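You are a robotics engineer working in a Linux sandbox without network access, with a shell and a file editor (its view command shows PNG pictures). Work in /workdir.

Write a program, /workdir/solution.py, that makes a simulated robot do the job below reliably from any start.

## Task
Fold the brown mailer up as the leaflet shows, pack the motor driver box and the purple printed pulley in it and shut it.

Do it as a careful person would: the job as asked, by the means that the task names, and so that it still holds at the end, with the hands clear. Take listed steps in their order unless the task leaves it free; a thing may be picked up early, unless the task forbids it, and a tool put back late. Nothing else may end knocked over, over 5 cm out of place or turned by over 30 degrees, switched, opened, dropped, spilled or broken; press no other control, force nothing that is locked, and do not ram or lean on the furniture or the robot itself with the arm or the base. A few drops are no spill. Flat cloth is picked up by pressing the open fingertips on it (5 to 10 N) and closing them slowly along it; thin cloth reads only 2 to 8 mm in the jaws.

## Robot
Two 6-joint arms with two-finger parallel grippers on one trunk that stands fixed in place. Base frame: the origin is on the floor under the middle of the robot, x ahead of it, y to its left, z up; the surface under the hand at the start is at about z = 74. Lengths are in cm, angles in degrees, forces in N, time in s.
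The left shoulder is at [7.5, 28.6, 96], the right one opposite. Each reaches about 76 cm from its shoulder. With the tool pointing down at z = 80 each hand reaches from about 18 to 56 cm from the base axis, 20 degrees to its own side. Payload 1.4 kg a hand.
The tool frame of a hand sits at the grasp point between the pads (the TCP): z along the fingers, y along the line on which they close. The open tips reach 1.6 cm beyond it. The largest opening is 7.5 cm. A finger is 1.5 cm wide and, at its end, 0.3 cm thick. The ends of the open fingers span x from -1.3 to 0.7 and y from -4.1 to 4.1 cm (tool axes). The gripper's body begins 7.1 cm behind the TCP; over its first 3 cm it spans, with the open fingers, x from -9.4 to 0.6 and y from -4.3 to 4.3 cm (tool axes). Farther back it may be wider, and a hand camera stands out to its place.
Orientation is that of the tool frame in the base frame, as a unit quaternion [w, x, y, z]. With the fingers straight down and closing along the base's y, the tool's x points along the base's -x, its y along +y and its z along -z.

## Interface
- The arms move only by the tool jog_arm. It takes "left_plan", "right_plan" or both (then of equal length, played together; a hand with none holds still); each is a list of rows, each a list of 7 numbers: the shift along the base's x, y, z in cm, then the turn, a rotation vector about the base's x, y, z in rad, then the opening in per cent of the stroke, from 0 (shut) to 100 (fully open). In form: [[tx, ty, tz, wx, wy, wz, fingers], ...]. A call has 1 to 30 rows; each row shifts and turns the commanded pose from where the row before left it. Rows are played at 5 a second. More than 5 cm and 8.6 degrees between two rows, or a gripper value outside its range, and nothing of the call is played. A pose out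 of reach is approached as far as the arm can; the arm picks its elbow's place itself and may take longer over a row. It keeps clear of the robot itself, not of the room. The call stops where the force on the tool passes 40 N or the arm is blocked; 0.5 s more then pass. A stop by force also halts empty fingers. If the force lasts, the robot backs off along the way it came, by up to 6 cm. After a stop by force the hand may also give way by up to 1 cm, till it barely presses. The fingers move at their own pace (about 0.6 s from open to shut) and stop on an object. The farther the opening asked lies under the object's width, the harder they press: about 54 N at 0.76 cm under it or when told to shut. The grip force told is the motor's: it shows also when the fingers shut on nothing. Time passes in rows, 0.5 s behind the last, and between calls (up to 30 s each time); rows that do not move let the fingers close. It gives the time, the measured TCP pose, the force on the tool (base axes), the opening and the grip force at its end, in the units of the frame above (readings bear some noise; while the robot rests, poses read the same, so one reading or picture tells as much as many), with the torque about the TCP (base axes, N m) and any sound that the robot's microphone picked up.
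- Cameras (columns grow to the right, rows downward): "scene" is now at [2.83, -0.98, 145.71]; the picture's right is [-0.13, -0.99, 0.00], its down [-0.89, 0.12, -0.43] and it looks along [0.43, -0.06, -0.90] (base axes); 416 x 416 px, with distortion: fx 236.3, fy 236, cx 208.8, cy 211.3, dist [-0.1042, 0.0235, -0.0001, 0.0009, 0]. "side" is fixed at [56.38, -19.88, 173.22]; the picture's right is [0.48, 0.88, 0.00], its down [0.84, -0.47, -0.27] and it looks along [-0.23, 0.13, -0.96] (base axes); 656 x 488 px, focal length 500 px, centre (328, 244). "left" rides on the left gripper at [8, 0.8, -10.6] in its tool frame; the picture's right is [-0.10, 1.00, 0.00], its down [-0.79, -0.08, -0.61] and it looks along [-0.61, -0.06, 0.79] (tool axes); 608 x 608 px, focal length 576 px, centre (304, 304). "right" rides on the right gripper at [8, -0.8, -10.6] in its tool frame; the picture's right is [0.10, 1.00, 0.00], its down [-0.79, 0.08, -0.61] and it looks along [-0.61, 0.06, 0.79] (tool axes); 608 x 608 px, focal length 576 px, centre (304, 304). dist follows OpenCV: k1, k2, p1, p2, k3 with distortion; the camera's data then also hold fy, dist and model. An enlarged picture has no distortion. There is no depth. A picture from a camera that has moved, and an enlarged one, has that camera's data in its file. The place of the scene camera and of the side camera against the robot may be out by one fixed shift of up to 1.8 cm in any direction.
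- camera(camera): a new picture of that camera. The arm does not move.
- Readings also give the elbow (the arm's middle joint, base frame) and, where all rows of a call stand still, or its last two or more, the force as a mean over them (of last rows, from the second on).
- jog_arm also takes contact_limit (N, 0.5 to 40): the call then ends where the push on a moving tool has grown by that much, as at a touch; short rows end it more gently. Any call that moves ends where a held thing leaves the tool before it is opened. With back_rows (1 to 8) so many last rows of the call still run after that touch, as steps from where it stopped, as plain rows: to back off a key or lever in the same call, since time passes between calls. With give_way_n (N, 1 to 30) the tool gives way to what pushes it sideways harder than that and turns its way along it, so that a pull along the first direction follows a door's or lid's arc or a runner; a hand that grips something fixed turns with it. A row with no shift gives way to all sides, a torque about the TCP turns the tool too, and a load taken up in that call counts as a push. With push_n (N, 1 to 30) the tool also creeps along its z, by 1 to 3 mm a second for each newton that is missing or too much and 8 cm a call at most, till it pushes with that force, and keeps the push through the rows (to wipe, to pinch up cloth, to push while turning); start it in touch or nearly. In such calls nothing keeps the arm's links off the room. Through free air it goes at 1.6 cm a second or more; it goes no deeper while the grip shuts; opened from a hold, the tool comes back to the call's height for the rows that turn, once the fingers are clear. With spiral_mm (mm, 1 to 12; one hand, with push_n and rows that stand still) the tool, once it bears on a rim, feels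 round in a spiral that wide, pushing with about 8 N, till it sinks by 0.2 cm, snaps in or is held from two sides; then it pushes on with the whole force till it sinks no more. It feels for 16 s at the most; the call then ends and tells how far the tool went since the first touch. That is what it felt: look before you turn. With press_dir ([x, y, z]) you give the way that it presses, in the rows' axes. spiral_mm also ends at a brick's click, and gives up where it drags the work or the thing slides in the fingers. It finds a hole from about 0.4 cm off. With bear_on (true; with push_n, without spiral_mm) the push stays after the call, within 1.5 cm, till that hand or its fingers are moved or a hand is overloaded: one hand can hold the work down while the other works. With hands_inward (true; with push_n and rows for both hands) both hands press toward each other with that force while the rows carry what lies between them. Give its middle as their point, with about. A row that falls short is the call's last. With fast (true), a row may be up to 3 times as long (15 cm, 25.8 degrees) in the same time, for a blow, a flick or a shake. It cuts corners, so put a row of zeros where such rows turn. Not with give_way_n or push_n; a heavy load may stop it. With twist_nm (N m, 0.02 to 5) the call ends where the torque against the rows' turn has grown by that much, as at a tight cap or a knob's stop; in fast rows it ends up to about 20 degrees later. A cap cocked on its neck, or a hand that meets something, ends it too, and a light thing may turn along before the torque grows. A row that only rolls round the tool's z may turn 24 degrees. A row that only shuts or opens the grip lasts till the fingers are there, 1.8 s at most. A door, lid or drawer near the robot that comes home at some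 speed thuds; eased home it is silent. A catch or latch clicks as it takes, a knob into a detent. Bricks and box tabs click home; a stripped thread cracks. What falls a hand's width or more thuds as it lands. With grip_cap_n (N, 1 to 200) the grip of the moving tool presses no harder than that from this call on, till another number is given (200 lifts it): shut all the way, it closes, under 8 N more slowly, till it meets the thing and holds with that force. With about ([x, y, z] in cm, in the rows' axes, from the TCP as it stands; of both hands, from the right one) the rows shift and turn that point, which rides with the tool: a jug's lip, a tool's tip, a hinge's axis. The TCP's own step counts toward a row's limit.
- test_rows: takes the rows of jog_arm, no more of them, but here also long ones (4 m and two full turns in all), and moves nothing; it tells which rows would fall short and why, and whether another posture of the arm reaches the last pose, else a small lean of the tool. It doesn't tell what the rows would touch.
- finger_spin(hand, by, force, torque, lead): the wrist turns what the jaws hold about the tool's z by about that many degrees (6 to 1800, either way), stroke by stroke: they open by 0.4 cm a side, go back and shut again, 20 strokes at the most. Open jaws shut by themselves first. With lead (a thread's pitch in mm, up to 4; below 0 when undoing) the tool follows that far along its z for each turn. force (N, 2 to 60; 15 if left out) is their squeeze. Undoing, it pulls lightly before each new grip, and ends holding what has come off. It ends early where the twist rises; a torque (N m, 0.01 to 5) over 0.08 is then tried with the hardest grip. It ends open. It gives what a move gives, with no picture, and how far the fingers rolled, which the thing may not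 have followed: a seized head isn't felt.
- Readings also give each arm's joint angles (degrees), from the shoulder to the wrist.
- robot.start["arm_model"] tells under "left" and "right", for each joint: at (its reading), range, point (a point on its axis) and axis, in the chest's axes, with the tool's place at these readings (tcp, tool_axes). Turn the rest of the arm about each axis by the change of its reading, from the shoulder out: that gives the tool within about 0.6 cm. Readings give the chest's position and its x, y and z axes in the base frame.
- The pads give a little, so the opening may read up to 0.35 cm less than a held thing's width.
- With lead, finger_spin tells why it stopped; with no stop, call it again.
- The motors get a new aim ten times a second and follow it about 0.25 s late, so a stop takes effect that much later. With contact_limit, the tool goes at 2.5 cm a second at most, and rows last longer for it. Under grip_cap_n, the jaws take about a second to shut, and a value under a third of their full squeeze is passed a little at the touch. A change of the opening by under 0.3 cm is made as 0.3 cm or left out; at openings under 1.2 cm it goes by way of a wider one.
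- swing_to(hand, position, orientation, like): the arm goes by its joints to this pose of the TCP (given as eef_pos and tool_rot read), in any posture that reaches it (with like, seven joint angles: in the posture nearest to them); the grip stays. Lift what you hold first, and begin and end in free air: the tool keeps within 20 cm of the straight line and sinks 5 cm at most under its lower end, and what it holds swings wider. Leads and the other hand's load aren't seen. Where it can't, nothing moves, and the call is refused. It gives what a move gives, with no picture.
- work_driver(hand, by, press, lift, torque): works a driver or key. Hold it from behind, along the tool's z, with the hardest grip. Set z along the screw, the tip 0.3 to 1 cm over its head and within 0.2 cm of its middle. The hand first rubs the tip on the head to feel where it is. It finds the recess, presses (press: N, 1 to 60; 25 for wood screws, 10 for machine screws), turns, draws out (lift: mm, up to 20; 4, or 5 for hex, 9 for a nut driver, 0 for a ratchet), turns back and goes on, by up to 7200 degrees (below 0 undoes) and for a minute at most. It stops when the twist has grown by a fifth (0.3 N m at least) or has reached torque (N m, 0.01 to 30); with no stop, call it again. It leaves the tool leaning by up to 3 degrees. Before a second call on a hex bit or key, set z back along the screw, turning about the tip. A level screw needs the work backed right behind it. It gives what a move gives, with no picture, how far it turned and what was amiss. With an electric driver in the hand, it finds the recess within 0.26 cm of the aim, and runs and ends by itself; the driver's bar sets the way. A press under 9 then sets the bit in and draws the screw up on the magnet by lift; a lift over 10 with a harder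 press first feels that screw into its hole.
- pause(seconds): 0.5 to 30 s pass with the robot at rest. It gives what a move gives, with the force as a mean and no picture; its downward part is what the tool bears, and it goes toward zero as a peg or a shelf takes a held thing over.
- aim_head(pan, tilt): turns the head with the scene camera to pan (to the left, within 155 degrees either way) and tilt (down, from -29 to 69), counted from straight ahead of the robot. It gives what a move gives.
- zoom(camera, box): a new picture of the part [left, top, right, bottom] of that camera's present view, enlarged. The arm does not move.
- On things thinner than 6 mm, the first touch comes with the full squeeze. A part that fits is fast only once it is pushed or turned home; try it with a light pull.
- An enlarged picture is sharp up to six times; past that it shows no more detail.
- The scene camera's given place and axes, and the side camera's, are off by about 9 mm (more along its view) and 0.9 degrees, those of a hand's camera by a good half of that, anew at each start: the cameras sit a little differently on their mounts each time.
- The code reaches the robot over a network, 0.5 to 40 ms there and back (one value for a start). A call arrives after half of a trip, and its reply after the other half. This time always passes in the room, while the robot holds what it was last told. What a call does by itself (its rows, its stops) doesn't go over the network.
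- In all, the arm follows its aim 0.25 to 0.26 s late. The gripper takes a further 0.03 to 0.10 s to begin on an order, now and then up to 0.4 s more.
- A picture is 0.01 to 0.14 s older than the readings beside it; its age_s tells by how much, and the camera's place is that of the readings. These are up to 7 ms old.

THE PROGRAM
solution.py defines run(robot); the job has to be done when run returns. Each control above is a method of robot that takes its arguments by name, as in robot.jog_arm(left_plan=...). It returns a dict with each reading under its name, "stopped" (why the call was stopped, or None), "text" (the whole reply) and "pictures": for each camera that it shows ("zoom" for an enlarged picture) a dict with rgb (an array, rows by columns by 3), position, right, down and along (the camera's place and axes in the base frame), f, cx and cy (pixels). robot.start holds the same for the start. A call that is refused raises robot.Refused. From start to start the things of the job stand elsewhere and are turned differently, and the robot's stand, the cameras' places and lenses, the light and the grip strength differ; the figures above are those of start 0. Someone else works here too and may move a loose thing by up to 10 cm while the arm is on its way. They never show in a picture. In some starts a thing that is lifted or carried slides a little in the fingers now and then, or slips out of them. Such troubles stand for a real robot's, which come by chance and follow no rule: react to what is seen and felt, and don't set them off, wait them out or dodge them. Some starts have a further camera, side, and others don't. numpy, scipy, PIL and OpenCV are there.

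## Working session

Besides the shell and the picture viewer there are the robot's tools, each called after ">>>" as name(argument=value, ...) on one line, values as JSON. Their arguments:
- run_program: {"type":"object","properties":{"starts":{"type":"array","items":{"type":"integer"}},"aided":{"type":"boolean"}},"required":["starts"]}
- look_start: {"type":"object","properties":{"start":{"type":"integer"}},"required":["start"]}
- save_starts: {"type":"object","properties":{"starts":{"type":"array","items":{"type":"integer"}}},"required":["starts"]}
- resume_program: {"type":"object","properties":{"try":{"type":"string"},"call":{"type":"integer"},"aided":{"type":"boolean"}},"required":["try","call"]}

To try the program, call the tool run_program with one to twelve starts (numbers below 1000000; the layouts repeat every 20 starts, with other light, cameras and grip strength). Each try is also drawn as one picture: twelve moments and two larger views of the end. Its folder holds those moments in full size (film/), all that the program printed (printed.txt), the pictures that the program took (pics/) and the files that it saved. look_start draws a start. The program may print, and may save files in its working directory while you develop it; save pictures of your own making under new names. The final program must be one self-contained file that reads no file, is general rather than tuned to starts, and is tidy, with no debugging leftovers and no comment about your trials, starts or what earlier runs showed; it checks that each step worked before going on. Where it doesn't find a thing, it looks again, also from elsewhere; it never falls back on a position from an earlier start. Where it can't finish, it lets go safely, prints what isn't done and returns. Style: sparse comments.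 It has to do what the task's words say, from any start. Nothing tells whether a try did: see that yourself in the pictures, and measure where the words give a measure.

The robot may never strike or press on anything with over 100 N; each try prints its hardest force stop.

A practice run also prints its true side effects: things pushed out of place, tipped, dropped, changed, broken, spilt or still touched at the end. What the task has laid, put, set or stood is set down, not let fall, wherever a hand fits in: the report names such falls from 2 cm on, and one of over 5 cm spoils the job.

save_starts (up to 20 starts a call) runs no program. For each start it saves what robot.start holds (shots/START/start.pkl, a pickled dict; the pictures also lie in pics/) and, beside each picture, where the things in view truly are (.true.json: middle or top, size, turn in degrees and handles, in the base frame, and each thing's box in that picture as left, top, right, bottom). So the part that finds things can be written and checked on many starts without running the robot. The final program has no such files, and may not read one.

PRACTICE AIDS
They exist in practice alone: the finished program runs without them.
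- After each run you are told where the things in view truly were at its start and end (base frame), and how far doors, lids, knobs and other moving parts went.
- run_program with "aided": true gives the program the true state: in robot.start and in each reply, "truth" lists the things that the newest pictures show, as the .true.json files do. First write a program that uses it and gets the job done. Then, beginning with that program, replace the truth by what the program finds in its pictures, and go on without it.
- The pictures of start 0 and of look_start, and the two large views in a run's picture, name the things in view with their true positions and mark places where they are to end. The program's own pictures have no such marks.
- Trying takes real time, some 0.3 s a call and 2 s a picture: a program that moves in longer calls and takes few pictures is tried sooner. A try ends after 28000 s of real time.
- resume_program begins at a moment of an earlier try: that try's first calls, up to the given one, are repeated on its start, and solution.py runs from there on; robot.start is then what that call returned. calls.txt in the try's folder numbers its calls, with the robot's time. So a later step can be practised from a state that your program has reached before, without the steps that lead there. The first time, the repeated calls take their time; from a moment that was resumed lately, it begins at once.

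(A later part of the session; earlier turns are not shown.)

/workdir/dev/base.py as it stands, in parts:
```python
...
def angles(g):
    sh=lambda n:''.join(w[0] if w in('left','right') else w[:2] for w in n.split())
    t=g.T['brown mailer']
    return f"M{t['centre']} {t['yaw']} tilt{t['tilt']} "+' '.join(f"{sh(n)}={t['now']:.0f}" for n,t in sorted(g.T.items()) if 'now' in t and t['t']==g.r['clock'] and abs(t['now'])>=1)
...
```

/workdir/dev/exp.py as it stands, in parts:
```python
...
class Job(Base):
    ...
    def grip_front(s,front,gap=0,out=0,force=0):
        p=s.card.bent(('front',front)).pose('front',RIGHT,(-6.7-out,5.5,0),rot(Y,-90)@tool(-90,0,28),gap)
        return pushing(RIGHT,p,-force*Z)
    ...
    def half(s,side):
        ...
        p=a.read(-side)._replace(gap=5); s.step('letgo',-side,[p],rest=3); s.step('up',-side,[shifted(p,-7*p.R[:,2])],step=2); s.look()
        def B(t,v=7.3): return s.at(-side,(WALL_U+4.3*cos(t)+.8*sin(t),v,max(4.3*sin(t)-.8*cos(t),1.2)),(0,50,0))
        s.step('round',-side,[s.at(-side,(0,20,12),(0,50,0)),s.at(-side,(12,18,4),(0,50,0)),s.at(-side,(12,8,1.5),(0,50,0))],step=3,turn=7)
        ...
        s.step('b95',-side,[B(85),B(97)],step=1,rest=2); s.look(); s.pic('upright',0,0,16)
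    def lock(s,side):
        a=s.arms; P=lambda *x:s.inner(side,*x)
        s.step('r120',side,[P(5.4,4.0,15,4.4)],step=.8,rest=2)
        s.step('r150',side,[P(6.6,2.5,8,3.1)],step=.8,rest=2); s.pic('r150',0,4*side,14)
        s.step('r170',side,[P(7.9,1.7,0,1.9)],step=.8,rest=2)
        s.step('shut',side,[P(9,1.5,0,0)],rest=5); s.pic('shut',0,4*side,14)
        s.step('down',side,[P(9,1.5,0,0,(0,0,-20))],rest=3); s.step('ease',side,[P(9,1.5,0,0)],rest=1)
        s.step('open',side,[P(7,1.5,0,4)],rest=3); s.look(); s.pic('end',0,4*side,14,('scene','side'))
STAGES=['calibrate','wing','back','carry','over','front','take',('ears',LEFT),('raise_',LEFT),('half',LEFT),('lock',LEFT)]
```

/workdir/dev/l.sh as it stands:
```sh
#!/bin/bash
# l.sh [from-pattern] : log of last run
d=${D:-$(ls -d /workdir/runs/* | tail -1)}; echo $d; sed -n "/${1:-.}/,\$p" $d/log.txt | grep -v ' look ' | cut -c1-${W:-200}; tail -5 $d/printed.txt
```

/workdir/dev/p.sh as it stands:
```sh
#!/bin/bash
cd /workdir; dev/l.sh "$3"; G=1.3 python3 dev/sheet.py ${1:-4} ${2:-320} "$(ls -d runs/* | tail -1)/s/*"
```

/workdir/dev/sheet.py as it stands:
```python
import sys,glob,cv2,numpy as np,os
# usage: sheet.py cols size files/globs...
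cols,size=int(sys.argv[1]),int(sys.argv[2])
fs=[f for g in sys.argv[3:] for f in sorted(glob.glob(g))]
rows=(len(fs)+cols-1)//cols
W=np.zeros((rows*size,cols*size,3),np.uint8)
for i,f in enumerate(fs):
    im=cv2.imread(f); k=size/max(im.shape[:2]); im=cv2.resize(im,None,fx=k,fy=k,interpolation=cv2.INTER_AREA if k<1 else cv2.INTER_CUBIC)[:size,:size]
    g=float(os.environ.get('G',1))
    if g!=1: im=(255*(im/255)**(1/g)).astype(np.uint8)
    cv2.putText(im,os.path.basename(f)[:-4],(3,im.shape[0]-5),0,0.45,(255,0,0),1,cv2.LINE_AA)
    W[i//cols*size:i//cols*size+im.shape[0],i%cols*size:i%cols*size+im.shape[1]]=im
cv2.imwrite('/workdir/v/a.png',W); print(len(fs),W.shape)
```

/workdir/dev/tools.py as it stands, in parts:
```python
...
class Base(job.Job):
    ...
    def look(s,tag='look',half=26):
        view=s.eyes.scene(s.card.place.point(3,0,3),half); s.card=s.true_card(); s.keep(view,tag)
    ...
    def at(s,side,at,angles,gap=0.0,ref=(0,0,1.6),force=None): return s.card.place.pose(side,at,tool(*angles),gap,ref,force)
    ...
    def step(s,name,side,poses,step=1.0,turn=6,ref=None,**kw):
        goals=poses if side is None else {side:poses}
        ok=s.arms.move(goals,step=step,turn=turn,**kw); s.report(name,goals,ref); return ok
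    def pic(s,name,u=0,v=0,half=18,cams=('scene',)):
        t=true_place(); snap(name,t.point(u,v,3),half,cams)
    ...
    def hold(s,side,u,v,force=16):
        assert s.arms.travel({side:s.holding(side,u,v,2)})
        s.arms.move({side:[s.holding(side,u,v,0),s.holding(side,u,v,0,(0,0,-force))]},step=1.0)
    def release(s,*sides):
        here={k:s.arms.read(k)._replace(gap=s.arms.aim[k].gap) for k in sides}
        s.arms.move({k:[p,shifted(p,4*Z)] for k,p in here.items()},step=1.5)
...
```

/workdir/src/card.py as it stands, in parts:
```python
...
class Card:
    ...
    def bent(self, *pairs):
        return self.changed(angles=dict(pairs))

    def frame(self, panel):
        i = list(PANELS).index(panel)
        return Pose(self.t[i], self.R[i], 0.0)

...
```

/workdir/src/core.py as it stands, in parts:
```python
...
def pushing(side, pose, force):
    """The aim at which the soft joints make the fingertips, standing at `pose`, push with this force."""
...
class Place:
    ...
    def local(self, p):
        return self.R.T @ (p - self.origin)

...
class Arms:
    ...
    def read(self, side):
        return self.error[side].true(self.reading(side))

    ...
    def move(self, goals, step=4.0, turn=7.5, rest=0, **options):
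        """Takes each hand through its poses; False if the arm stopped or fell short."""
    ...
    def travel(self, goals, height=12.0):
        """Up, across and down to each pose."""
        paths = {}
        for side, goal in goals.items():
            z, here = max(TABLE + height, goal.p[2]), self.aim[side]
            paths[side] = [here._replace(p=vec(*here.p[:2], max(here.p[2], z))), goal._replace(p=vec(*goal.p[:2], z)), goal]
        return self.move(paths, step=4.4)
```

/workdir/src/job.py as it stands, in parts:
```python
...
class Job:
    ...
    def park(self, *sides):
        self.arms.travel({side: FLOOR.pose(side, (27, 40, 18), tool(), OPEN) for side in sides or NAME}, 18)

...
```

View /workdir/v/a.png

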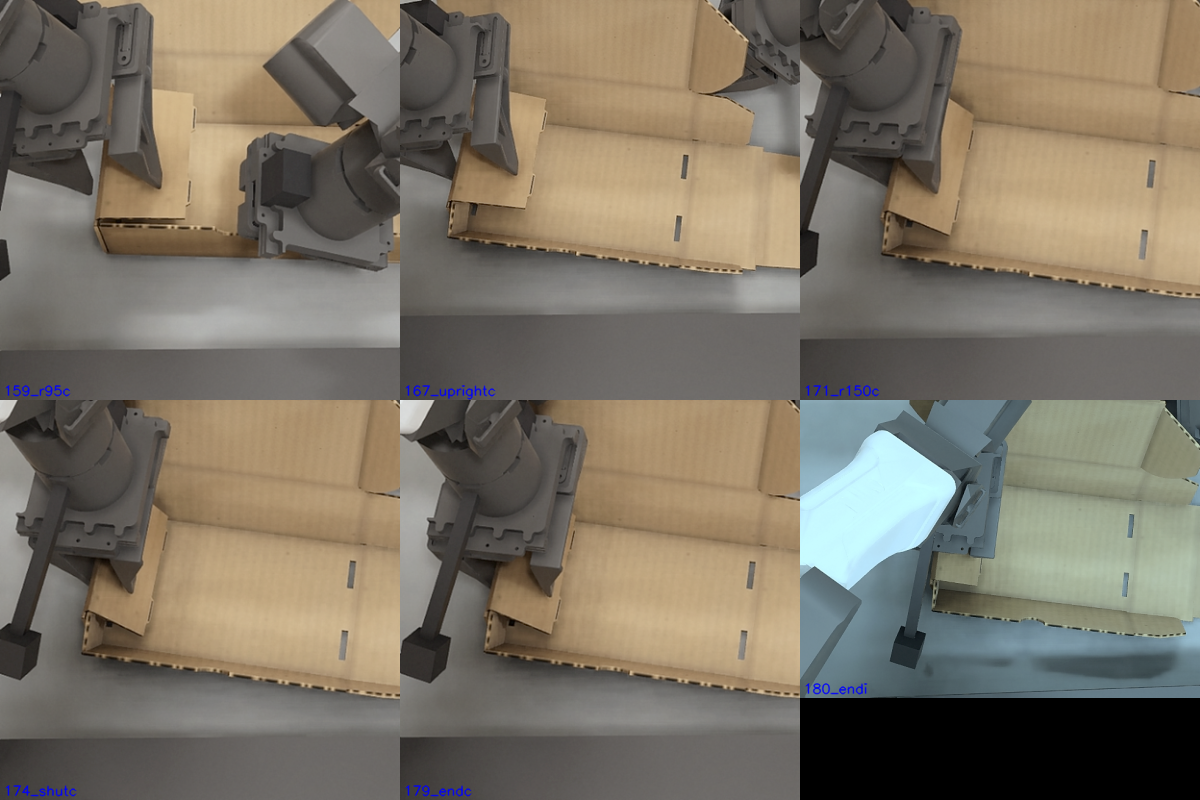

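```bash
cd /workdir; python3 - <<'E'
s=open('dev/exp.py').read()
a=s.index("        def B(t,v=7.3)"); b=s.index("    def lock(s,side)")
s=s[:a]+'''    def upright(s,side):
        a=s.arms
        def F(t,v=2,below=0,r=19.5): return s.at(-side,(WALL_U+r*cos(t)+below*sin(t),v,r*sin(t)-below*cos(t)),(0,35,10))
        t=s.card.angles['back']
        s.step('round',-side,[s.at(-side,(0,20,16),(0,35,10)),F(t,18,4),F(t,2,4)],step=3,turn=7)
        s.step('b70',-side,[F(60,below=1.5),F(70,below=1)],step=1.5)
        s.step('b85',-side,[F(85,below=.7)],step=1.5)
        s.step('b97',-side,[F(97,below=.5)],step=1.5,rest=2); s.look(); s.pic('upright',0,0,20)
        s.step('off',-side,[F(75,below=2)],step=1.5,rest=3); s.look()
        s.step('off',-side,[F(70,18,below=2),s.at(-side,(0,20,16),(0,35,10))],step=3); s.look()
    def retake(s,side):
        a=s.arms
        a.travel({RIGHT:s.grip_front(85,OPEN,7)},16); s.step('in',RIGHT,[s.grip_front(82,OPEN)],step=2)
        s.step('pinch',RIGHT,[s.grip_front(82)],rest=4); s.H=s.grip_front(89,force=6); s.step('press',RIGHT,[s.H]); s.look(); s.pic('retake',0,0,20)
'''+s[b:]
s=s.replace("('half',LEFT),('lock',LEFT)]","('half',LEFT),('upright',LEFT),('retake',LEFT),('lock',LEFT)]")
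open('dev/exp.py','w').write(s)
E
```

```text
(no output)
```

>>> resume_program(try="runs/039_start8", call=154, aided=true)

```text
start 8: the program ran to its end; ended at 253 s after 40 calls; force stops 0; side effects: post box left inner is still touched; picture: runs/042_start8/film.png
truly, at the start (base frame, cm): brown mailer middle [32.0, 5.8, 74.1], turned -90.0 degrees; motor driver box middle [43.2, 34.7, 74.9], turned -47.0 degrees; brown mailer inside top [32.4, 5.8, 74.3], turned -90.0 degrees; purple printed pulley middle [44.1, -18.9, 74.8], turned 173.0 degrees; brown mailer right front ear middle [23.7, -5.5, 74.1], turned to -0.0 degrees (shut 90.0, open 0.0); brown mailer right outer wall middle [31.9, -6.5, 74.1], turned to -0.0 degrees (shut 90.0, open 0.0); brown mailer right wall top middle [31.9, -9.8, 74.1], turned to 0.0 degrees (shut 90.0, open 0.0); brown mailer right inner wall middle [31.9, -13.0, 74.1], turned to 0.0 degrees (shut 90.0, open 0.0); brown mailer front wall middle [23.7, 5.9, 74.1], turned to 0.0 degrees (shut 90.0, open 0.0); brown mailer right back ear middle [40.1, -5.6, 74.1], turned to 0.0 degrees (shut 90.0, open 0.0); brown mailer back wall middle [40.4, 5.7, 74.1], turned to -0.0 degrees (shut 90.0, open 0.0); brown mailer right lid wing middle [48.5, -4.7, 74.1], turned to 0.0 degrees (shut 90.0, open 0.0); brown mailer left front ear middle [23.9, 17.2, 74.1], turned to -0.0 degrees (shut 90.0, open 0.0); brown mailer left outer wall middle [32.1, 18.1, 74.1], turned to -0.0 degrees (shut 90.0, open 0.0); brown mailer lid middle [48.6, 5.7, 74.1], turned to -0.0 degrees (shut 90.0, open 0.0); brown mailer left back ear middle [40.3, 17.1, 74.1], turned to 0.0 degrees (shut 90.0, open 0.0)
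truly, at the end (base frame, cm): brown mailer middle [30.1, -0.3, 74.1], turned -104.0 degrees; motor driver box middle [43.2, 34.7, 74.9], turned -47.0 degrees; brown mailer inside top [30.5, -0.4, 74.3], turned -104.0 degrees; purple printed pulley middle [44.1, -18.9, 74.8], turned 173.0 degrees; brown mailer left front ear middle [28.0, 9.5, 77.7], turned to 89.0 degrees (shut 90.0, open 0.0); brown mailer left inner wall middle [31.8, 6.7, 78.4], turned to 108.5 degrees (shut 90.0, open 0.0); brown mailer left outer wall middle [32.4, 8.8, 77.1], turned to 89.1 degrees (shut 90.0, open 0.0); brown mailer left wall top middle [32.3, 8.7, 80.3], turned to 33.5 degrees (shut 90.0, open 0.0); brown mailer left back ear middle [36.1, 7.5, 77.5], turned to 89.2 degrees (shut 90.0, open 0.0); brown mailer right front ear middle [21.0, -9.7, 76.7], turned to 0.3 degrees (shut 90.0, open 0.0); brown mailer front wall middle [23.7, 1.3, 76.8], turned to 66.0 degrees (shut 90.0, open 0.0); brown mailer back wall middle [36.1, -1.8, 77.0], turned to 73.5 degrees (shut 90.0, open 0.0); brown mailer right outer wall middle [27.1, -12.2, 74.2], turned to 0.0 degrees (shut 90.0, open 0.0); brown mailer left lid wing middle [41.2, 7.5, 84.8], turned to -11.3 degrees (shut 90.0, open 0.0); brown mailer right wall top middle [26.3, -15.4, 74.2], turned to 0.9 degrees (shut 90.0, open 0.0); brown mailer right lid wing middle [34.7, -11.7, 85.3], turned to 37.1 degrees (shut 90.0, open 0.0)
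truly, parts that move: brown mailer right front ear turns from 90 (shut) to 0 (open) degrees: -0 at the start, -0 to 0.3 on the way, 0.3 at the end; brown mailer right outer wall turns from 90 (shut) to 0 (open) degrees: -0 at the start, -0 to 0.8 on the way, 0 at the end; brown mailer right wall top turns from 90 (shut) to 0 (open) degrees: 0 at the start, 0 to 1.3 on the way, 0.9 at the end; brown mailer right inner wall turns from 90 (shut) to 0 (open) degrees: 0 at the start, 0 to 0.1 on the way, 0.1 at the end; brown mailer front wall turns from 90 (shut) to 0 (open) degrees: 0 at the start, 0 to 92.6 on the way, 66 at the end; brown mailer right back ear turns from 90 (shut) to 0 (open) degrees: 0 at the start, -1.2 to 0 on the way, -1.1 at the end; brown mailer back wall turns from 90 (shut) to 0 (open) degrees: -0 at the start, -0 to 84.2 on the way, 73.5 at the end; brown mailer right lid wing turns from 90 (shut) to 0 (open) degrees: 0 at the start, 0 to 37.2 on the way, 37.1 at the end
```

```bash
cd /workdir; dev/p.sh 3 400 letgo
```

```text
/workdir/runs/042_start8
160 letgo: M31.4,0.4,-2 front=79 | r -5.8,-5.8,1.1 e-0.1,-0.2,-0.2 F-1,-0,0 w5.0 j43 
161 up: | r -5.8,-9.0,7.1 e-0.1,-0.1,-0.3 F3,2,-2 w5.0 j42 
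163 =half1: M31.4,0.4,-2 back=53 front=79 Lbe=94 Lfe=90 Linner=58 Lwing=-11? Louter=90 Ltop=37 Rwing=37? 
CK half1 call 163 clock 215 real 14
164 round: front=75 | r 20.3,-2.2,13.5 e0.0,-0.2,0.3 F7,3,0 w0.0 j38 f+/tuck0.2@5 f-/tuck0.3@5
165 b70: M31.4,0.2,-2 back=72 front=66 Lbe=89 Louter=88 Ltop=39 | r 13.1,-2.0,17.7 e0.1,-0.2,-0.3 F3,2,0 w0.0 j48 f+/tuck*@4 f-/tuck*@4
166 b85: M31.3,0.2,-3 back=84 lid=2 tuck=1 | r 8.1,-1.8,19.2 e0.1,-0.1,-0.2 F4,1,2 w0.0 j52 f+/tuck*@4 f-/tuck*@3
167 b97: M30.2,0.2,-12 Lfe=94 Louter=90 lid=5 tuck=9 | r 6.4,-1.0,19.5 e1.3,-0.4,0.1 F5,-0,1 w0.0 j58 f+/tuck*@2 f-/tuck*@1
170 off: M30.2,0.1,-12 back=77 Lfe=91 lid=1 tuck=2 | r 12.0,-1.9,18.2 e-0.4,-0.0,-0.1 F-2,-0,0 w0.0 j58 
172 off: Linner=56 | r 0.1,-20.1,16.1 e0.1,-0.1,0.1 F3,-1,1 w0.0 j35 
174 =upright1: M30.2,0.1,-12 back=75 front=65 Lbe=89 Lfe=90 Linner=56 Lwing=-11 Louter=89 Ltop=41 Rwing=37 tuck=2? 
CK upright1 call 174 clock 232 real 21
   !! 176 236.8 None ["right OOR: row 1 (row 1: the arm would meet the robot's body; short by 1.2 cm and 1.0 degrees)"]
176 in: M30.2,0.0,-12 | r -6.2,-5.6,7.9 e0.0,0.0,0.0 F1,-0,2 w7.5 j41 
   !! 177 238.1 None ["right OOR: row 1 (row 1: the arm would meet the robot's body; short by 1.0 cm and 1.0 degrees)"]
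177 pinch: | r -6.2,-5.6,7.8 e0.0,0.0,0.0 F0,-0,-0 w6.4 j41 
   !! 178 239.0 None ["right OOR: row 2 (row 2: the arm would meet the robot's body; short by 1.0 cm and 1.0 degrees)"]
178 press: | r -6.3,-5.7,7.0 e0.0,0.0,0.0 F0,-0,1 w0.0 j41 
181 =retake1: M30.2,0.0,-12 back=74 front=65 Lbe=89 Lfe=90 Linner=56 Lwing=-11 Louter=89 Ltop=42 Rwing=37 tuck=2? 
CK retake1 call 181 clock 240 real 9
182 r120: M30.2,-0.2,-12 Linner=74 Ltop=47 | l -2.0,7.1,4.0 e-0.4,-0.5,0.6 F-1,1,2 w4.4 j55 f+/Lfear*@0 f+/Louter*@1 f-/Linner0.2@0
183 r150: M30.0,-0.7,-13 Linner=103 Ltop=40 | l -1.9,7.8,3.4 e-0.3,-0.9,1.1 F-1,1,7 w3.0 j57 f+/Lfear*@0 f+/Louter*@1 f+/Ltop0.3@3 f-/Linner0.2@0
185 r170: Linner=112 | l -1.9,7.9,3.3 e-0.3,-1.5,1.6 F-2,2,10 w2.4 j59 f+/Lfear*@0 f+/Louter*@2 f+/Ltop*@3 f+/Linner0.3@3 f-/Linner0.3@0
186 shut: | l -1.9,7.9,3.3 e-0.3,-1.6,1.8 F-1,1,10 w2.3 j59 f+/Lfear*@1 f+/Louter*@2 f+/Ltop*@3 f+/Linner0.3@3 f-/Linner0.2@0
188 down: | l -2.3,8.2,3.0 e1.8,-2.7,4.6 F-1,1,29 w2.3 j58 f+/Lfear0.1@0 f+/Louter*@1 f+/Ltop0.1@3 f-/Linner*@0
189 ease: Linner=114 | l -1.9,8.0,3.3 e-0.3,-1.6,1.8 F-1,0,12 w2.2 j58 f+/Lfear*@1 f+/Louter*@2 f+/Ltop*@3 f+/Linner0.3@3 f-/Linner0.2@-0
190 open: M30.1,-0.3,-14 Linner=109 Ltop=33 | l -1.8,7.6,2.7 e-0.1,-1.5,1.2 F-0,0,5 w4.0 j60 f+/Louter0.1@0 f+/Ltop0.3@4 f-/Linner0.2@-0
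194 =lock1: M30.1,-0.3,-14 back=74 front=66 Lbe=89 Lfe=89 Linner=108 Lwing=-11 Louter=89 Ltop=34 Rwing=37 tuck=2? 
CK lock1 call 194 clock 253 real 20
7 (1200, 1200, 3)
```

View /workdir/v/a.png

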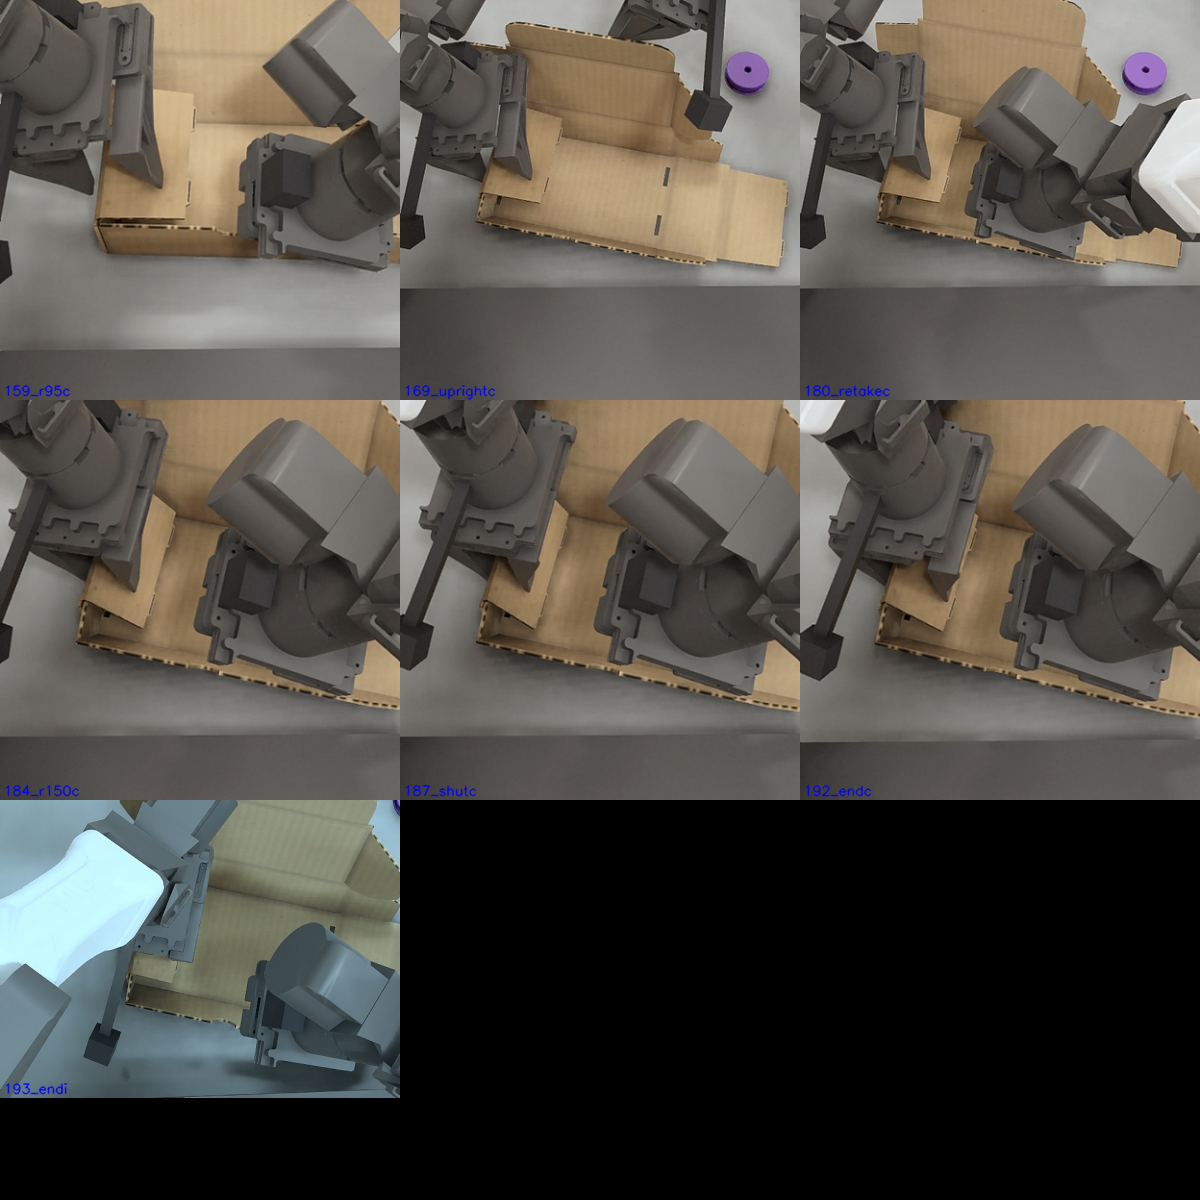

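```bash
cd /workdir
grep -ho "[A-Za-z]*=1[3-9][0-9]" runs/*/log.txt | sort -t= -k2 -n | uniq -c | tail -12; grep -n "=14[0-9]\|=15[0-9]" runs/*/log.txt | cut -c1-200 | head -20
python3 - <<'E'
s=open('dev/exp.py').read()
a=s.index("STAGES=")
s=s[:a]+'''    def crease(s):
        a=s.arms; s.look(); s.hold(LEFT,-1,15,16); s.look()
        def F(t,r=4.6,off=.3,f=None,ang=(0,25,10)): return s.at(RIGHT,(-WALL_U-r*cos(t)-off*sin(t),3.5,.14+r*sin(t)-off*cos(t)),ang,0,(0,0,1.6),f)
        a.travel({RIGHT:F(55,4,1.5)},10); s.step('c90',RIGHT,[F(70),F(90)]); s.step('c120',RIGHT,[F(105),F(120)]); s.step('c140',RIGHT,[F(130),F(140)],rest=2)
        for f in(4,8,16,25): s.step(f'f{f}',RIGHT,[F(145,f=(0,0,-f))],rest=2)
        s.pic('flat',0,0,16); s.step('back',RIGHT,[F(135),F(110),F(85),F(60,4,1.5)],rest=3); s.look()
STAGES=['calibrate','wing','back','carry','over','front','crease']
'''
open('dev/exp.py','w').write(s)
E
```

```text
      1 back=135
      1 Lfe=143
runs/039_start8/log.txt:5:133 e125: Lfe=143 | l -4.0,6.6,3.1 e-0.4,0.3,-0.1 F0,2,-3 w0.0 j37 f+/Lfear*@0 f-/Lfear*@1
```

>>> resume_program(try="runs/037_start8", call=122, aided=true)

```text
start 8: the program ran to its end; ended at 186 s after 16 calls; force stops 0; side effects: post box left side is still touched; picture: runs/043_start8/film.png
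truly, at the start (base frame, cm): brown mailer middle [32.0, 5.8, 74.1], turned -90.0 degrees; motor driver box middle [43.2, 34.7, 74.9], turned -47.0 degrees; brown mailer inside top [32.4, 5.8, 74.3], turned -90.0 degrees; purple printed pulley middle [44.1, -18.9, 74.8], turned 173.0 degrees; brown mailer right front ear middle [23.7, -5.5, 74.1], turned to -0.0 degrees (shut 90.0, open 0.0); brown mailer right outer wall middle [31.9, -6.5, 74.1], turned to -0.0 degrees (shut 90.0, open 0.0); brown mailer right wall top middle [31.9, -9.8, 74.1], turned to 0.0 degrees (shut 90.0, open 0.0); brown mailer right inner wall middle [31.9, -13.0, 74.1], turned to 0.0 degrees (shut 90.0, open 0.0); brown mailer front wall middle [23.7, 5.9, 74.1], turned to 0.0 degrees (shut 90.0, open 0.0); brown mailer right back ear middle [40.1, -5.6, 74.1], turned to 0.0 degrees (shut 90.0, open 0.0); brown mailer back wall middle [40.4, 5.7, 74.1], turned to -0.0 degrees (shut 90.0, open 0.0); brown mailer right lid wing middle [48.5, -4.7, 74.1], turned to 0.0 degrees (shut 90.0, open 0.0); brown mailer left front ear middle [23.9, 17.2, 74.1], turned to -0.0 degrees (shut 90.0, open 0.0); brown mailer left outer wall middle [32.1, 18.1, 74.1], turned to -0.0 degrees (shut 90.0, open 0.0); brown mailer lid middle [48.6, 5.7, 74.1], turned to -0.0 degrees (shut 90.0, open 0.0); brown mailer left back ear middle [40.3, 17.1, 74.1], turned to 0.0 degrees (shut 90.0, open 0.0)
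truly, at the end (base frame, cm): brown mailer middle [37.6, 1.3, 74.2], turned -69.0 degrees; motor driver box middle [43.2, 34.7, 74.9], turned -47.0 degrees; brown mailer inside top [38.0, 1.5, 74.3], turned -69.0 degrees; purple printed pulley middle [52.2, -17.3, 74.8], turned 164.0 degrees; brown mailer left wall top middle [32.1, 15.9, 74.1], turned to 0.5 degrees (shut 90.0, open 0.0); brown mailer left inner wall middle [30.9, 18.9, 74.2], turned to 0.2 degrees (shut 90.0, open 0.0); brown mailer left outer wall middle [33.3, 12.8, 74.1], turned to -0.0 degrees (shut 90.0, open 0.0); brown mailer front wall middle [30.4, -1.4, 75.9], turned to 37.2 degrees (shut 90.0, open 0.0); brown mailer left front ear middle [26.4, 9.2, 75.8], turned to -0.4 degrees (shut 90.0, open 0.0); brown mailer left back ear middle [39.8, 14.3, 76.7], turned to -1.5 degrees (shut 90.0, open 0.0); brown mailer right front ear middle [34.6, -12.0, 75.9], turned to 0.4 degrees (shut 90.0, open 0.0); brown mailer left lid wing middle [43.8, 14.7, 84.1], turned to -11.4 degrees (shut 90.0, open 0.0); brown mailer right outer wall middle [42.0, -10.2, 74.2], turned to 0.0 degrees (shut 90.0, open 0.0); brown mailer back wall middle [43.9, 3.7, 76.8], turned to 64.8 degrees (shut 90.0, open 0.0); brown mailer right wall top middle [43.2, -13.2, 74.2], turned to 0.0 degrees (shut 90.0, open 0.0); brown mailer lid middle [47.1, 4.9, 84.2], turned to 0.2 degrees (shut 90.0, open 0.0)
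truly, parts that move: brown mailer right front ear turns from 90 (shut) to 0 (open) degrees: -0 at the start, -0 to 0.4 on the way, 0.4 at the end; brown mailer right outer wall turns from 90 (shut) to 0 (open) degrees: -0 at the start, -0 to 0.2 on the way, 0 at the end; brown mailer right wall top turns from 90 (shut) to 0 (open) degrees: 0 at the start, 0 to 0 on the way, 0 at the end; brown mailer right inner wall turns from 90 (shut) to 0 (open) degrees: 0 at the start, 0 to 0 on the way, 0 at the end; brown mailer front wall turns from 90 (shut) to 0 (open) degrees: 0 at the start, 0 to 64 on the way, 37.2 at the end; brown mailer right back ear turns from 90 (shut) to 0 (open) degrees: 0 at the start, 0 to 0 on the way, 0 at the end; brown mailer back wall turns from 90 (shut) to 0 (open) degrees: -0 at the start, -0 to 66 on the way, 64.8 at the end; brown mailer right lid wing turns from 90 (shut) to 0 (open) degrees: 0 at the start, 0 to 37.3 on the way, 37.3 at the end
```

```bash
cd /workdir; dev/l.sh
```

```text
/workdir/runs/043_start8
resumed after front 122
   !! 127 173.0 None ["right OOR: row 12 (row 12: the arm would meet the robot's body; short by 0.5 cm and 0.0 degrees)"]
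128 c90: M34.1,0.6,9 back=65 front=43 Lwing=-11 Rwing=37? | r -10.3,-3.2,3.7 e-1.0,-1.3,-1.0 F-6,-4,6 w0.0 j42 f+/front*@0 f-/front*@0
129 c120: M35.8,0.9,14 front=34 | r -10.8,-3.3,3.0 e-1.6,-1.9,-1.2 F-6,-5,4 w0.0 j46 f+/front*@0 f-/front*@0
130 c140: M37.0,1.2,19 front=21 | r -11.5,-3.0,1.8 e-1.8,-2.4,-1.4 F-6,-5,3 w0.0 j48 f+/front*@0 f-/front*@0
131 f4: M37.4,1.3,20 front=9 | r -11.9,-3.1,0.6 e-1.2,-1.6,-1.1 F-2,-3,2 w0.0 j49 f+/front*@1 f-/front*@0
132 f8: M37.6,1.3,21 front=6 | r -11.9,-3.1,0.2 e-0.2,-0.6,-0.4 F-3,-1,2 w0.0 j49 f+/T+0.1 f+/front*@1 f-/T+0.2 f-/front*@0
   !! 133 180.8 None ["right OOR: row 1 (row 1: the arm would meet the robot's body; short by 0.3 cm and 1.0 degrees)"]
133 f16: | r -11.9,-3.1,0.2 e0.0,0.0,0.0 F-1,-1,4 w0.0 j49 f+/T+0.0 f+/front*@1 f-/T+0.1 f-/front*@0
   !! 134 181.6 None ["right OOR: row 1 (row 1: the arm would meet the robot's body; short by 1.0 cm and 2.0 degrees)"]
134 f25: | r -11.9,-3.1,0.2 e0.0,0.0,0.0 F-1,-0,5 w0.0 j49 f+/T+0.0 f+/front*@1 f-/T+0.1 f-/front*@0
   !! 136 184.6 None ["right OOR: row 12 (row 12: the arm would meet the robot's body; short by 0.8 cm and 0.0 degrees)"]
136 back: front=37 | r -12.9,0.6,3.5 e0.0,0.0,0.0 F2,0,-1 w0.0 j41 
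138 =crease: M37.6,1.3,21 back=65 front=37 Lbe=-2 Lwing=-11 Rwing=37? 
CK crease call 138 clock 186 real 26
```

```bash
cd /workdir; python3 - <<'E'
s=open('dev/exp.py').read()
a=s.index("    def crease(s)")
s=s[:a]+'''    def crease(s):
        a=s.arms; side=LEFT; sign=-1; angles=(-90,0,35); E=('front ear',side)
        def P(e,up=0,out=0):
            p=s.card.bent((E,e)).frame(E); at=s.card.place.local(p.p+p.R@vec(sign*7.9,side*12.6,-.6))*vec(1,side,1)
            return s.at(side,at+up*Z+out*Y,angles)
        a.travel({side:P(-25,2,5)},9); s.step('start',side,[P(-30)],step=2)
        s.step('e60',side,[P(e) for e in(0,30,60)],step=1.5)
        s.step('e125',side,[P(e) for e in(85,105,125,140)],step=1.5)
        for f in(2,5,9,14): s.step(f'f{f}',side,[pushing(side,P(145),s.card.place.R@vec(-.8,-.5,0)*f)],rest=2)
        s.step('out',side,[P(140),P(100,1,2),P(100,5,7)],step=3,rest=3); s.look()
STAGES=['calibrate','wing','back','carry','over','front','take','crease']
'''
open('dev/exp.py','w').write(s)
E
```

```text
(no output)
```

>>> resume_program(try="runs/038_start8", call=129, aided=true)

```text
start 8: the program ran to its end; ended at 190 s after 11 calls; force stops 0; side effects: post box front is still touched; picture: runs/044_start8/film.png
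truly, at the start (base frame, cm): brown mailer middle [32.0, 5.8, 74.1], turned -90.0 degrees; motor driver box middle [43.2, 34.7, 74.9], turned -47.0 degrees; brown mailer inside top [32.4, 5.8, 74.3], turned -90.0 degrees; purple printed pulley middle [44.1, -18.9, 74.8], turned 173.0 degrees; brown mailer right front ear middle [23.7, -5.5, 74.1], turned to -0.0 degrees (shut 90.0, open 0.0); brown mailer right outer wall middle [31.9, -6.5, 74.1], turned to -0.0 degrees (shut 90.0, open 0.0); brown mailer right wall top middle [31.9, -9.8, 74.1], turned to 0.0 degrees (shut 90.0, open 0.0); brown mailer right inner wall middle [31.9, -13.0, 74.1], turned to 0.0 degrees (shut 90.0, open 0.0); brown mailer front wall middle [23.7, 5.9, 74.1], turned to 0.0 degrees (shut 90.0, open 0.0); brown mailer right back ear middle [40.1, -5.6, 74.1], turned to 0.0 degrees (shut 90.0, open 0.0); brown mailer back wall middle [40.4, 5.7, 74.1], turned to -0.0 degrees (shut 90.0, open 0.0); brown mailer right lid wing middle [48.5, -4.7, 74.1], turned to 0.0 degrees (shut 90.0, open 0.0); brown mailer left front ear middle [23.9, 17.2, 74.1], turned to -0.0 degrees (shut 90.0, open 0.0); brown mailer left outer wall middle [32.1, 18.1, 74.1], turned to -0.0 degrees (shut 90.0, open 0.0); brown mailer lid middle [48.6, 5.7, 74.1], turned to -0.0 degrees (shut 90.0, open 0.0); brown mailer left back ear middle [40.3, 17.1, 74.1], turned to 0.0 degrees (shut 90.0, open 0.0)
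truly, at the end (base frame, cm): brown mailer middle [31.0, 0.6, 74.1], turned -89.0 degrees; motor driver box middle [43.2, 34.7, 74.9], turned -47.0 degrees; brown mailer inside top [31.4, 0.6, 74.3], turned -89.0 degrees; purple printed pulley middle [44.1, -18.9, 74.8], turned 173.0 degrees; brown mailer right front ear middle [25.1, -10.8, 76.9], turned to 0.4 degrees (shut 90.0, open 0.0); brown mailer front wall middle [24.9, 0.6, 77.0], turned to 75.7 degrees (shut 90.0, open 0.0); brown mailer right outer wall middle [31.2, -11.7, 74.2], turned to 0.1 degrees (shut 90.0, open 0.0); brown mailer left wall top middle [30.9, 16.2, 74.2], turned to -0.3 degrees (shut 90.0, open 0.0); brown mailer left inner wall middle [30.8, 19.4, 74.2], turned to 0.2 degrees (shut 90.0, open 0.0); brown mailer left front ear middle [27.1, 9.2, 77.5], turned to 98.9 degrees (shut 90.0, open 0.0); brown mailer left outer wall middle [30.9, 12.9, 74.2], turned to 0.4 degrees (shut 90.0, open 0.0); brown mailer right wall top middle [31.2, -15.0, 74.2], turned to -0.0 degrees (shut 90.0, open 0.0); brown mailer left back ear middle [37.6, 12.1, 76.6], turned to -1.4 degrees (shut 90.0, open 0.0); brown mailer right back ear middle [37.8, -10.7, 76.6], turned to -1.2 degrees (shut 90.0, open 0.0); brown mailer right inner wall middle [31.2, -18.2, 74.2], turned to 0.0 degrees (shut 90.0, open 0.0); brown mailer back wall middle [37.7, 0.7, 76.8], turned to 63.5 degrees (shut 90.0, open 0.0)
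truly, parts that move: brown mailer right front ear turns from 90 (shut) to 0 (open) degrees: -0 at the start, -0 to 0.4 on the way, 0.4 at the end; brown mailer right outer wall turns from 90 (shut) to 0 (open) degrees: -0 at the start, -0 to 0.1 on the way, 0.1 at the end; brown mailer right wall top turns from 90 (shut) to 0 (open) degrees: 0 at the start, 0 to 0 on the way, -0 at the end; brown mailer right inner wall turns from 90 (shut) to 0 (open) degrees: 0 at the start, 0 to 0 on the way, 0 at the end; brown mailer front wall turns from 90 (shut) to 0 (open) degrees: 0 at the start, 0 to 75.9 on the way, 75.7 at the end; brown mailer right back ear turns from 90 (shut) to 0 (open) degrees: 0 at the start, -1.2 to 0 on the way, -1.2 at the end; brown mailer back wall turns from 90 (shut) to 0 (open) degrees: -0 at the start, -0 to 63.8 on the way, 63.5 at the end; brown mailer right lid wing turns from 90 (shut) to 0 (open) degrees: 0 at the start, 0 to 37.3 on the way, 37.3 at the end
```

```bash
cd /workdir; dev/l.sh; grep -l "1[3-9][0-9]" runs/0[0-2]*/printed.txt | head
```

```text
/workdir/runs/044_start8
nearest checkpoint 0.10000000000000853
resumed after take 129
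131 start: M31.2,0.5,-1 back=64 front=76 Lwing=-11? Rwing=37? | l -9.2,11.7,2.1 e-0.9,-0.1,0.0 F-0,1,1 w0.0 j21 
132 e60: Lfe=35 | l -5.4,11.8,2.9 e-2.0,0.5,-0.4 F-3,4,2 w0.0 j34 f+/Lfear*@1 f-/Lfear*@2
133 e125: Lfe=138 | l -3.8,6.9,3.1 e-0.5,0.3,-0.2 F-0,2,0 w0.0 j37 f+/Lfear*@0 f-/Lfear*@1
134 f2: Lfe=157 | l -4.6,6.3,3.0 e-0.1,0.2,-0.1 F1,2,1 w0.0 j37 f+/Lfear0.1@0 f-/Lfear*@1
135 f5: Lfe=172 | l -5.4,5.8,3.0 e0.6,0.0,-0.0 F3,-0,0 w0.0 j36 f+/Lfear0.1@0 f-/front0.2@2 f-/Lfear*@1
136 f9: | l -5.5,5.6,3.0 e2.4,0.3,0.0 F4,2,1 w0.0 j36 f+/Lfear*@0 f-/front0.1@2 f-/Lfear*@1
137 f14: M31.0,0.6,1 | l -5.6,5.4,3.1 e4.3,0.4,-0.0 F8,5,3 w0.0 j36 f+/front0.3@0 f+/Lfear*@0 f-/front*@0 f-/Lfear*@1
138 out: Lfe=99 | l -2.6,15.9,8.0 e-0.9,-0.1,-0.4 F-1,-1,-1 w0.0 j38 
140 =crease: M31.0,0.6,1 back=64 front=76 Lfe=99 Lwing=-11? Rwing=37? 
CK crease call 140 clock 190 real 33
runs/002_start7/printed.txt
runs/003_start7/printed.txt
```

```bash
cd /workdir
grep -h "1[3-9][0-9]" runs/002_start7/printed.txt runs/003_start7/printed.txt | cut -c1-160 | head -30; grep -l "=1[3-9][0-9]" runs/*/*.txt
```

```text
{'position': array([  4.49,   0.73, 147.19]), 'right': array([ 0.079 , -0.9969,  0.    ]), 'down': array([-0.807 , -0.064 , -0.5871]), 'along': array([ 0.5853, 
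left joints allow a turn about the tool's z of: [130.0, -120.0]
{'stopped': None, 'clock': 2.6, 'left_eef_pos': [28.26, 26.97, 95.17], 'left_tool_rot': [-0.003, 0.0, 1.0, 0.002], 'left_force': [0.9, 0.6, -0.4], 'left_torque'
[{'name': 'brown mailer', 'centre': [36.4, 7.1, 74.1], 'size': [18.6, 10.8, 0.3], 'yaw': -90.0, 'tilt': 0, 'foot_top_z': [74.0, 74.3]}, {'name': 'motor driver b
0.65511155128479 3.5 [28.25, 26.98, 95.17] [-0.003, 0.0, 1.0, 0.002] [-0.2, -0.5, -0.3]
0.6567635536193848 4.4 [28.25, 26.98, 95.17] [-0.003, 0.0, 1.0, 0.003] [0.8, 0.4, -0.2]
{'stopped': None, 'text': 'left hand would fall short: row 3 (row 3: joint 4 at its end (1 is at the shoulder); short by 0.3 cm and 101.0 degrees; another postu
runs/031_start8/log.txt
runs/039_start8/log.txt
runs/044_start8/log.txt
```

```bash
cd /workdir; python3 - <<'E'
s=open('dev/exp.py').read()
a=s.index("    def crease(s)")
s=s[:a]+'''    def crease(s):
        side=RIGHT; a=s.arms; s.hold(-side,0,19.5); s.look()
        def F(t,r=18.5,v=5.2,below=0,angles=(0,50,10),f=None): return s.at(side,(WALL_U+r*cos(t)+below*sin(t),v,.14+r*sin(t)-below*cos(t)),angles,0,(0,0,1.6),f)
        t=s.card.angles['back']
        a.move({side:F(t,18.5,14,5)}); s.step('under',side,[F(t,below=5)],step=2)
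        s.step('t90',side,[F(75,below=1.5),F(90,below=.7)],step=2)
        s.step('t120',side,[F(t,angles=(0,40,0)) for t in(105,120)],step=2)
        s.step('t150',side,[F(135,15,angles=(0,30,-10)),F(150,11,angles=(0,20,-10))],step=2)
        s.step('t165',side,[F(165,8,angles=(0,10,-10))],step=1,rest=2); s.pic('over',0,0,26)
        for f in(2,5): s.step(f'f{f}',side,[F(173,7,angles=(0,10,-10),f=(0,0,-f))],rest=2)
        s.pic('flat',0,0,26)
        s.step('t120',side,[F(165,8,angles=(0,10,-10)),F(150,11,angles=(0,20,-10)),F(135,15,angles=(0,30,-10)),F(120,angles=(0,40,0))],step=2)
        s.step('t70',side,[F(100,below=1),F(80,below=3),F(80,18.5,14,3)],step=3)
        s.release(-side); s.park(-side); s.look(); s.pic('end',4,0,26)
STAGES=['calibrate','wing','back','carry','over','crease']
'''
open('dev/exp.py','w').write(s)
E
```

```text
(no output)
```

>>> resume_program(try="runs/036_start8", call=102, aided=true)

```text
start 8: the program ran to its end; ended at 166 s after 20 calls; force stops 0; side effects: post box flap is still touched; picture: runs/045_start8/film.png
truly, at the start (base frame, cm): brown mailer middle [32.0, 5.8, 74.1], turned -90.0 degrees; motor driver box middle [43.2, 34.7, 74.9], turned -47.0 degrees; brown mailer inside top [32.4, 5.8, 74.3], turned -90.0 degrees; purple printed pulley middle [44.1, -18.9, 74.8], turned 173.0 degrees; brown mailer right front ear middle [23.7, -5.5, 74.1], turned to -0.0 degrees (shut 90.0, open 0.0); brown mailer right outer wall middle [31.9, -6.5, 74.1], turned to -0.0 degrees (shut 90.0, open 0.0); brown mailer right wall top middle [31.9, -9.8, 74.1], turned to 0.0 degrees (shut 90.0, open 0.0); brown mailer right inner wall middle [31.9, -13.0, 74.1], turned to 0.0 degrees (shut 90.0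, open 0.0); brown mailer front wall middle [23.7, 5.9, 74.1], turned to 0.0 degrees (shut 90.0, open 0.0); brown mailer right back ear middle [40.1, -5.6, 74.1], turned to 0.0 degrees (shut 90.0, open 0.0); brown mailer back wall middle [40.4, 5.7, 74.1], turned to -0.0 degrees (shut 90.0, open 0.0); brown mailer right lid wing middle [48.5, -4.7, 74.1], turned to 0.0 degrees (shut 90.0, open 0.0); brown mailer left front ear middle [23.9, 17.2, 74.1], turned to -0.0 degrees (shut 90.0, open 0.0); brown mailer left outer wall middle [32.1, 18.1, 74.1], turned to -0.0 degrees (shut 90.0, open 0.0); brown mailer lid middle [48.6, 5.7, 74.1], turned to -0.0 degrees (shut 90.0, open 0.0); brown mailer left back ear middle [40.3, 17.1, 74.1], turned to 0.0 degrees (shut 90.0, open 0.0)
truly, at the end (base frame, cm): brown mailer middle [29.6, 0.4, 74.2], turned -90.0 degrees; motor driver box middle [43.2, 34.7, 74.9], turned -47.0 degrees; brown mailer inside top [30.0, 0.4, 74.4], turned -90.0 degrees; purple printed pulley middle [44.1, -18.9, 74.8], turned 173.0 degrees; brown mailer right back ear middle [33.1, -10.9, 76.3], turned to -3.4 degrees (shut 90.0, open 0.0); brown mailer right wall top middle [29.7, -15.2, 74.3], turned to -0.0 degrees (shut 90.0, open 0.0); brown mailer right outer wall middle [29.6, -11.9, 74.3], turned to 0.2 degrees (shut 90.0, open 0.0); brown mailer right inner wall middle [29.7, -18.4, 74.3], turned to 0.0 degrees (shut 90.0, open 0.0); brown mailer right lid wing middle [25.4, -9.8, 77.3], turned to 24.8 degrees (shut 90.0, open 0.0); brown mailer back wall middle [32.8, 0.4, 76.4], turned to 136.3 degrees (shut 90.0, open 0.0); brown mailer lid middle [25.4, 0.4, 78.2], turned to 44.2 degrees (shut 90.0, open 0.0); brown mailer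 right front ear middle [21.4, -11.0, 74.2], turned to 0.0 degrees (shut 90.0, open 0.0); brown mailer left inner wall middle [29.5, 19.2, 74.2], turned to 0.1 degrees (shut 90.0, open 0.0); brown mailer left wall top middle [29.5, 16.0, 74.2], turned to -0.1 degrees (shut 90.0, open 0.0); brown mailer tuck flap middle [17.7, 0.4, 78.8], turned to -16.7 degrees (shut 90.0, open 0.0); brown mailer front wall middle [21.2, 0.4, 74.2], turned to 1.0 degrees (shut 90.0, open 0.0)
truly, parts that move: brown mailer right front ear turns from 90 (shut) to 0 (open) degrees: -0 at the start, -0.1 to -0 on the way, 0 at the end; brown mailer right outer wall turns from 90 (shut) to 0 (open) degrees: -0 at the start, -0 to 0.2 on the way, 0.2 at the end; brown mailer right wall top turns from 90 (shut) to 0 (open) degrees: 0 at the start, 0 to 0 on the way, -0 at the end; brown mailer right inner wall turns from 90 (shut) to 0 (open) degrees: 0 at the start, 0 to 0 on the way, 0 at the end; brown mailer front wall turns from 90 (shut) to 0 (open) degrees: 0 at the start, 0 to 1 on the way, 1 at the end; brown mailer right back ear turns from 90 (shut) to 0 (open) degrees: 0 at the start, -14.4 to 0 on the way, -3.4 at the end; brown mailer back wall turns from 90 (shut) to 0 (open) degrees: -0 at the start, -0 to 143.1 on the way, 136.3 at the end; brown mailer right lid wing turns from 90 (shut) to 0 (open) degrees: 0 at the start, 0 to 32.4 on the way, 24.8 at the end
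```

```bash
cd /workdir; dev/p.sh 3 360
```

```text
/workdir/runs/045_start8
nearest checkpoint 0.10000000000000853
resumed after over 102
107 under: M29.2,0.5,-1 back=66 Lwing=-11 Rwing=32 | r 17.2,-5.4,15.2 e-0.3,-0.2,0.2 F-2,-2,0 w0.0 j45 
108 t90: back=90 | r 6.2,-5.4,18.6 e0.1,-0.2,-0.0 F4,0,1 w0.0 j49 f+/tuck*@2 f-/tuck*@3
109 t120: back=118 lid=4 | r -3.6,-5.2,16.3 e0.3,-0.0,0.1 F6,1,1 w0.0 j50 f+/tuck*@0 f-/tuck0.0@0
110 t150: back=138 Lbe=-3 lid=17 Rbe=-3 tuck=-3 | r -4.6,-4.8,6.9 e-0.4,0.3,1.3 F-3,-2,4 w0.0 j53 f+/lid*@0 f-/lid*@0
111 t165: back=142 Lbe=-11 lid=21 tuck=-26 | r -5.1,-4.8,5.4 e-2.6,0.3,3.1 F-3,-2,13 w0.0 j41 f+/lid*@0 f-/lid*@0
113 f2: M29.5,0.4,0 Lbe=-14 lid=41 Rbe=-14 tuck=-50 | r -5.3,-4.7,3.3 e-3.1,0.5,2.7 F-5,-1,10 w0.0 j43 f+/lid*@0 f-/lid*@0
114 f5: M29.6,0.4,0 lid=56 Rwing=9 tuck=-22 | r -4.9,-4.8,2.0 e-2.6,0.9,2.2 F-4,1,8 w0.0 j45 f+/lid*@1 f-/lid*@0
116 t120: back=137 Lbe=-4 lid=44 Rbe=-4 Rwing=25 tuck=-17 | r -4.3,-5.0,16.0 e0.0,-0.0,-0.1 F2,1,1 w0.0 j50 
117 t70: | r 10.6,-14.1,17.5 e-0.3,0.0,-0.3 F3,1,-1 w0.0 j41 
122 =crease: M29.6,0.4,0 back=136 Lbe=-4? Lwing=-11? lid=44 Rbe=-3 Rwing=25 tuck=-17 
CK crease call 122 clock 166 real 36
3 (360, 1080, 3)
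```

View /workdir/v/a.png

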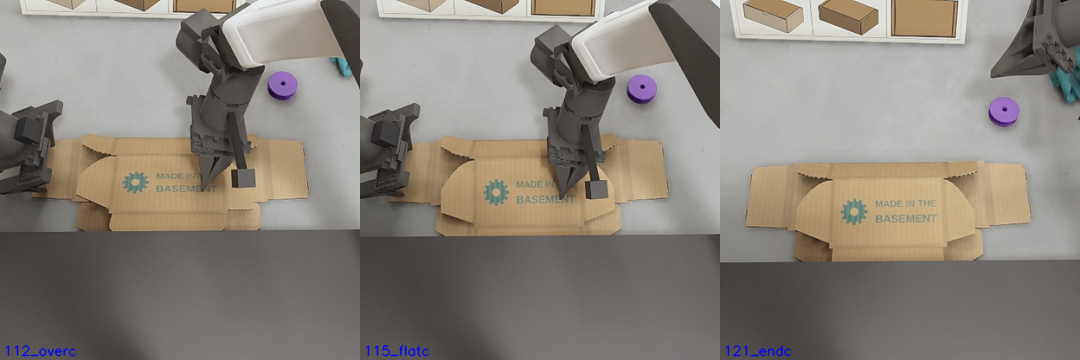

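```bash
cd /workdir
python3 - <<'E'
s=open('dev/exp.py').read()
a=s.index("STAGES=")
s=s[:a]+'''    def flat(s):
        side=RIGHT; a=s.arms; s.look()
        def F(t,r=4.6,v=1,below=0,angles=(0,10,0),f=None): return s.at(side,(WALL_U+r*cos(t)+below*sin(t),v,.14+r*sin(t)-below*cos(t)),angles,0,(0,0,1.6),f)
        a.travel({side:F(136,below=2)}); s.step('touch',side,[F(137,below=.14)])
        for t,f in((142,4),(146,8),(150,12),(158,14),(166,16),(170,22)): s.step(f'f{f}',side,[F(t,below=.14,f=(.4*f*cos(t+90),0,-f))],rest=2)
        s.pic('flat',0,0,26)
        s.step('up',side,[F(160,below=.14),F(140,below=1),F(120,below=3)],step=2); s.park(side); s.look()
STAGES=['calibrate','wing','back','carry','over','crease','flat']
'''
open('dev/exp.py','w').write(s)
E
```

```text
(no output)
```

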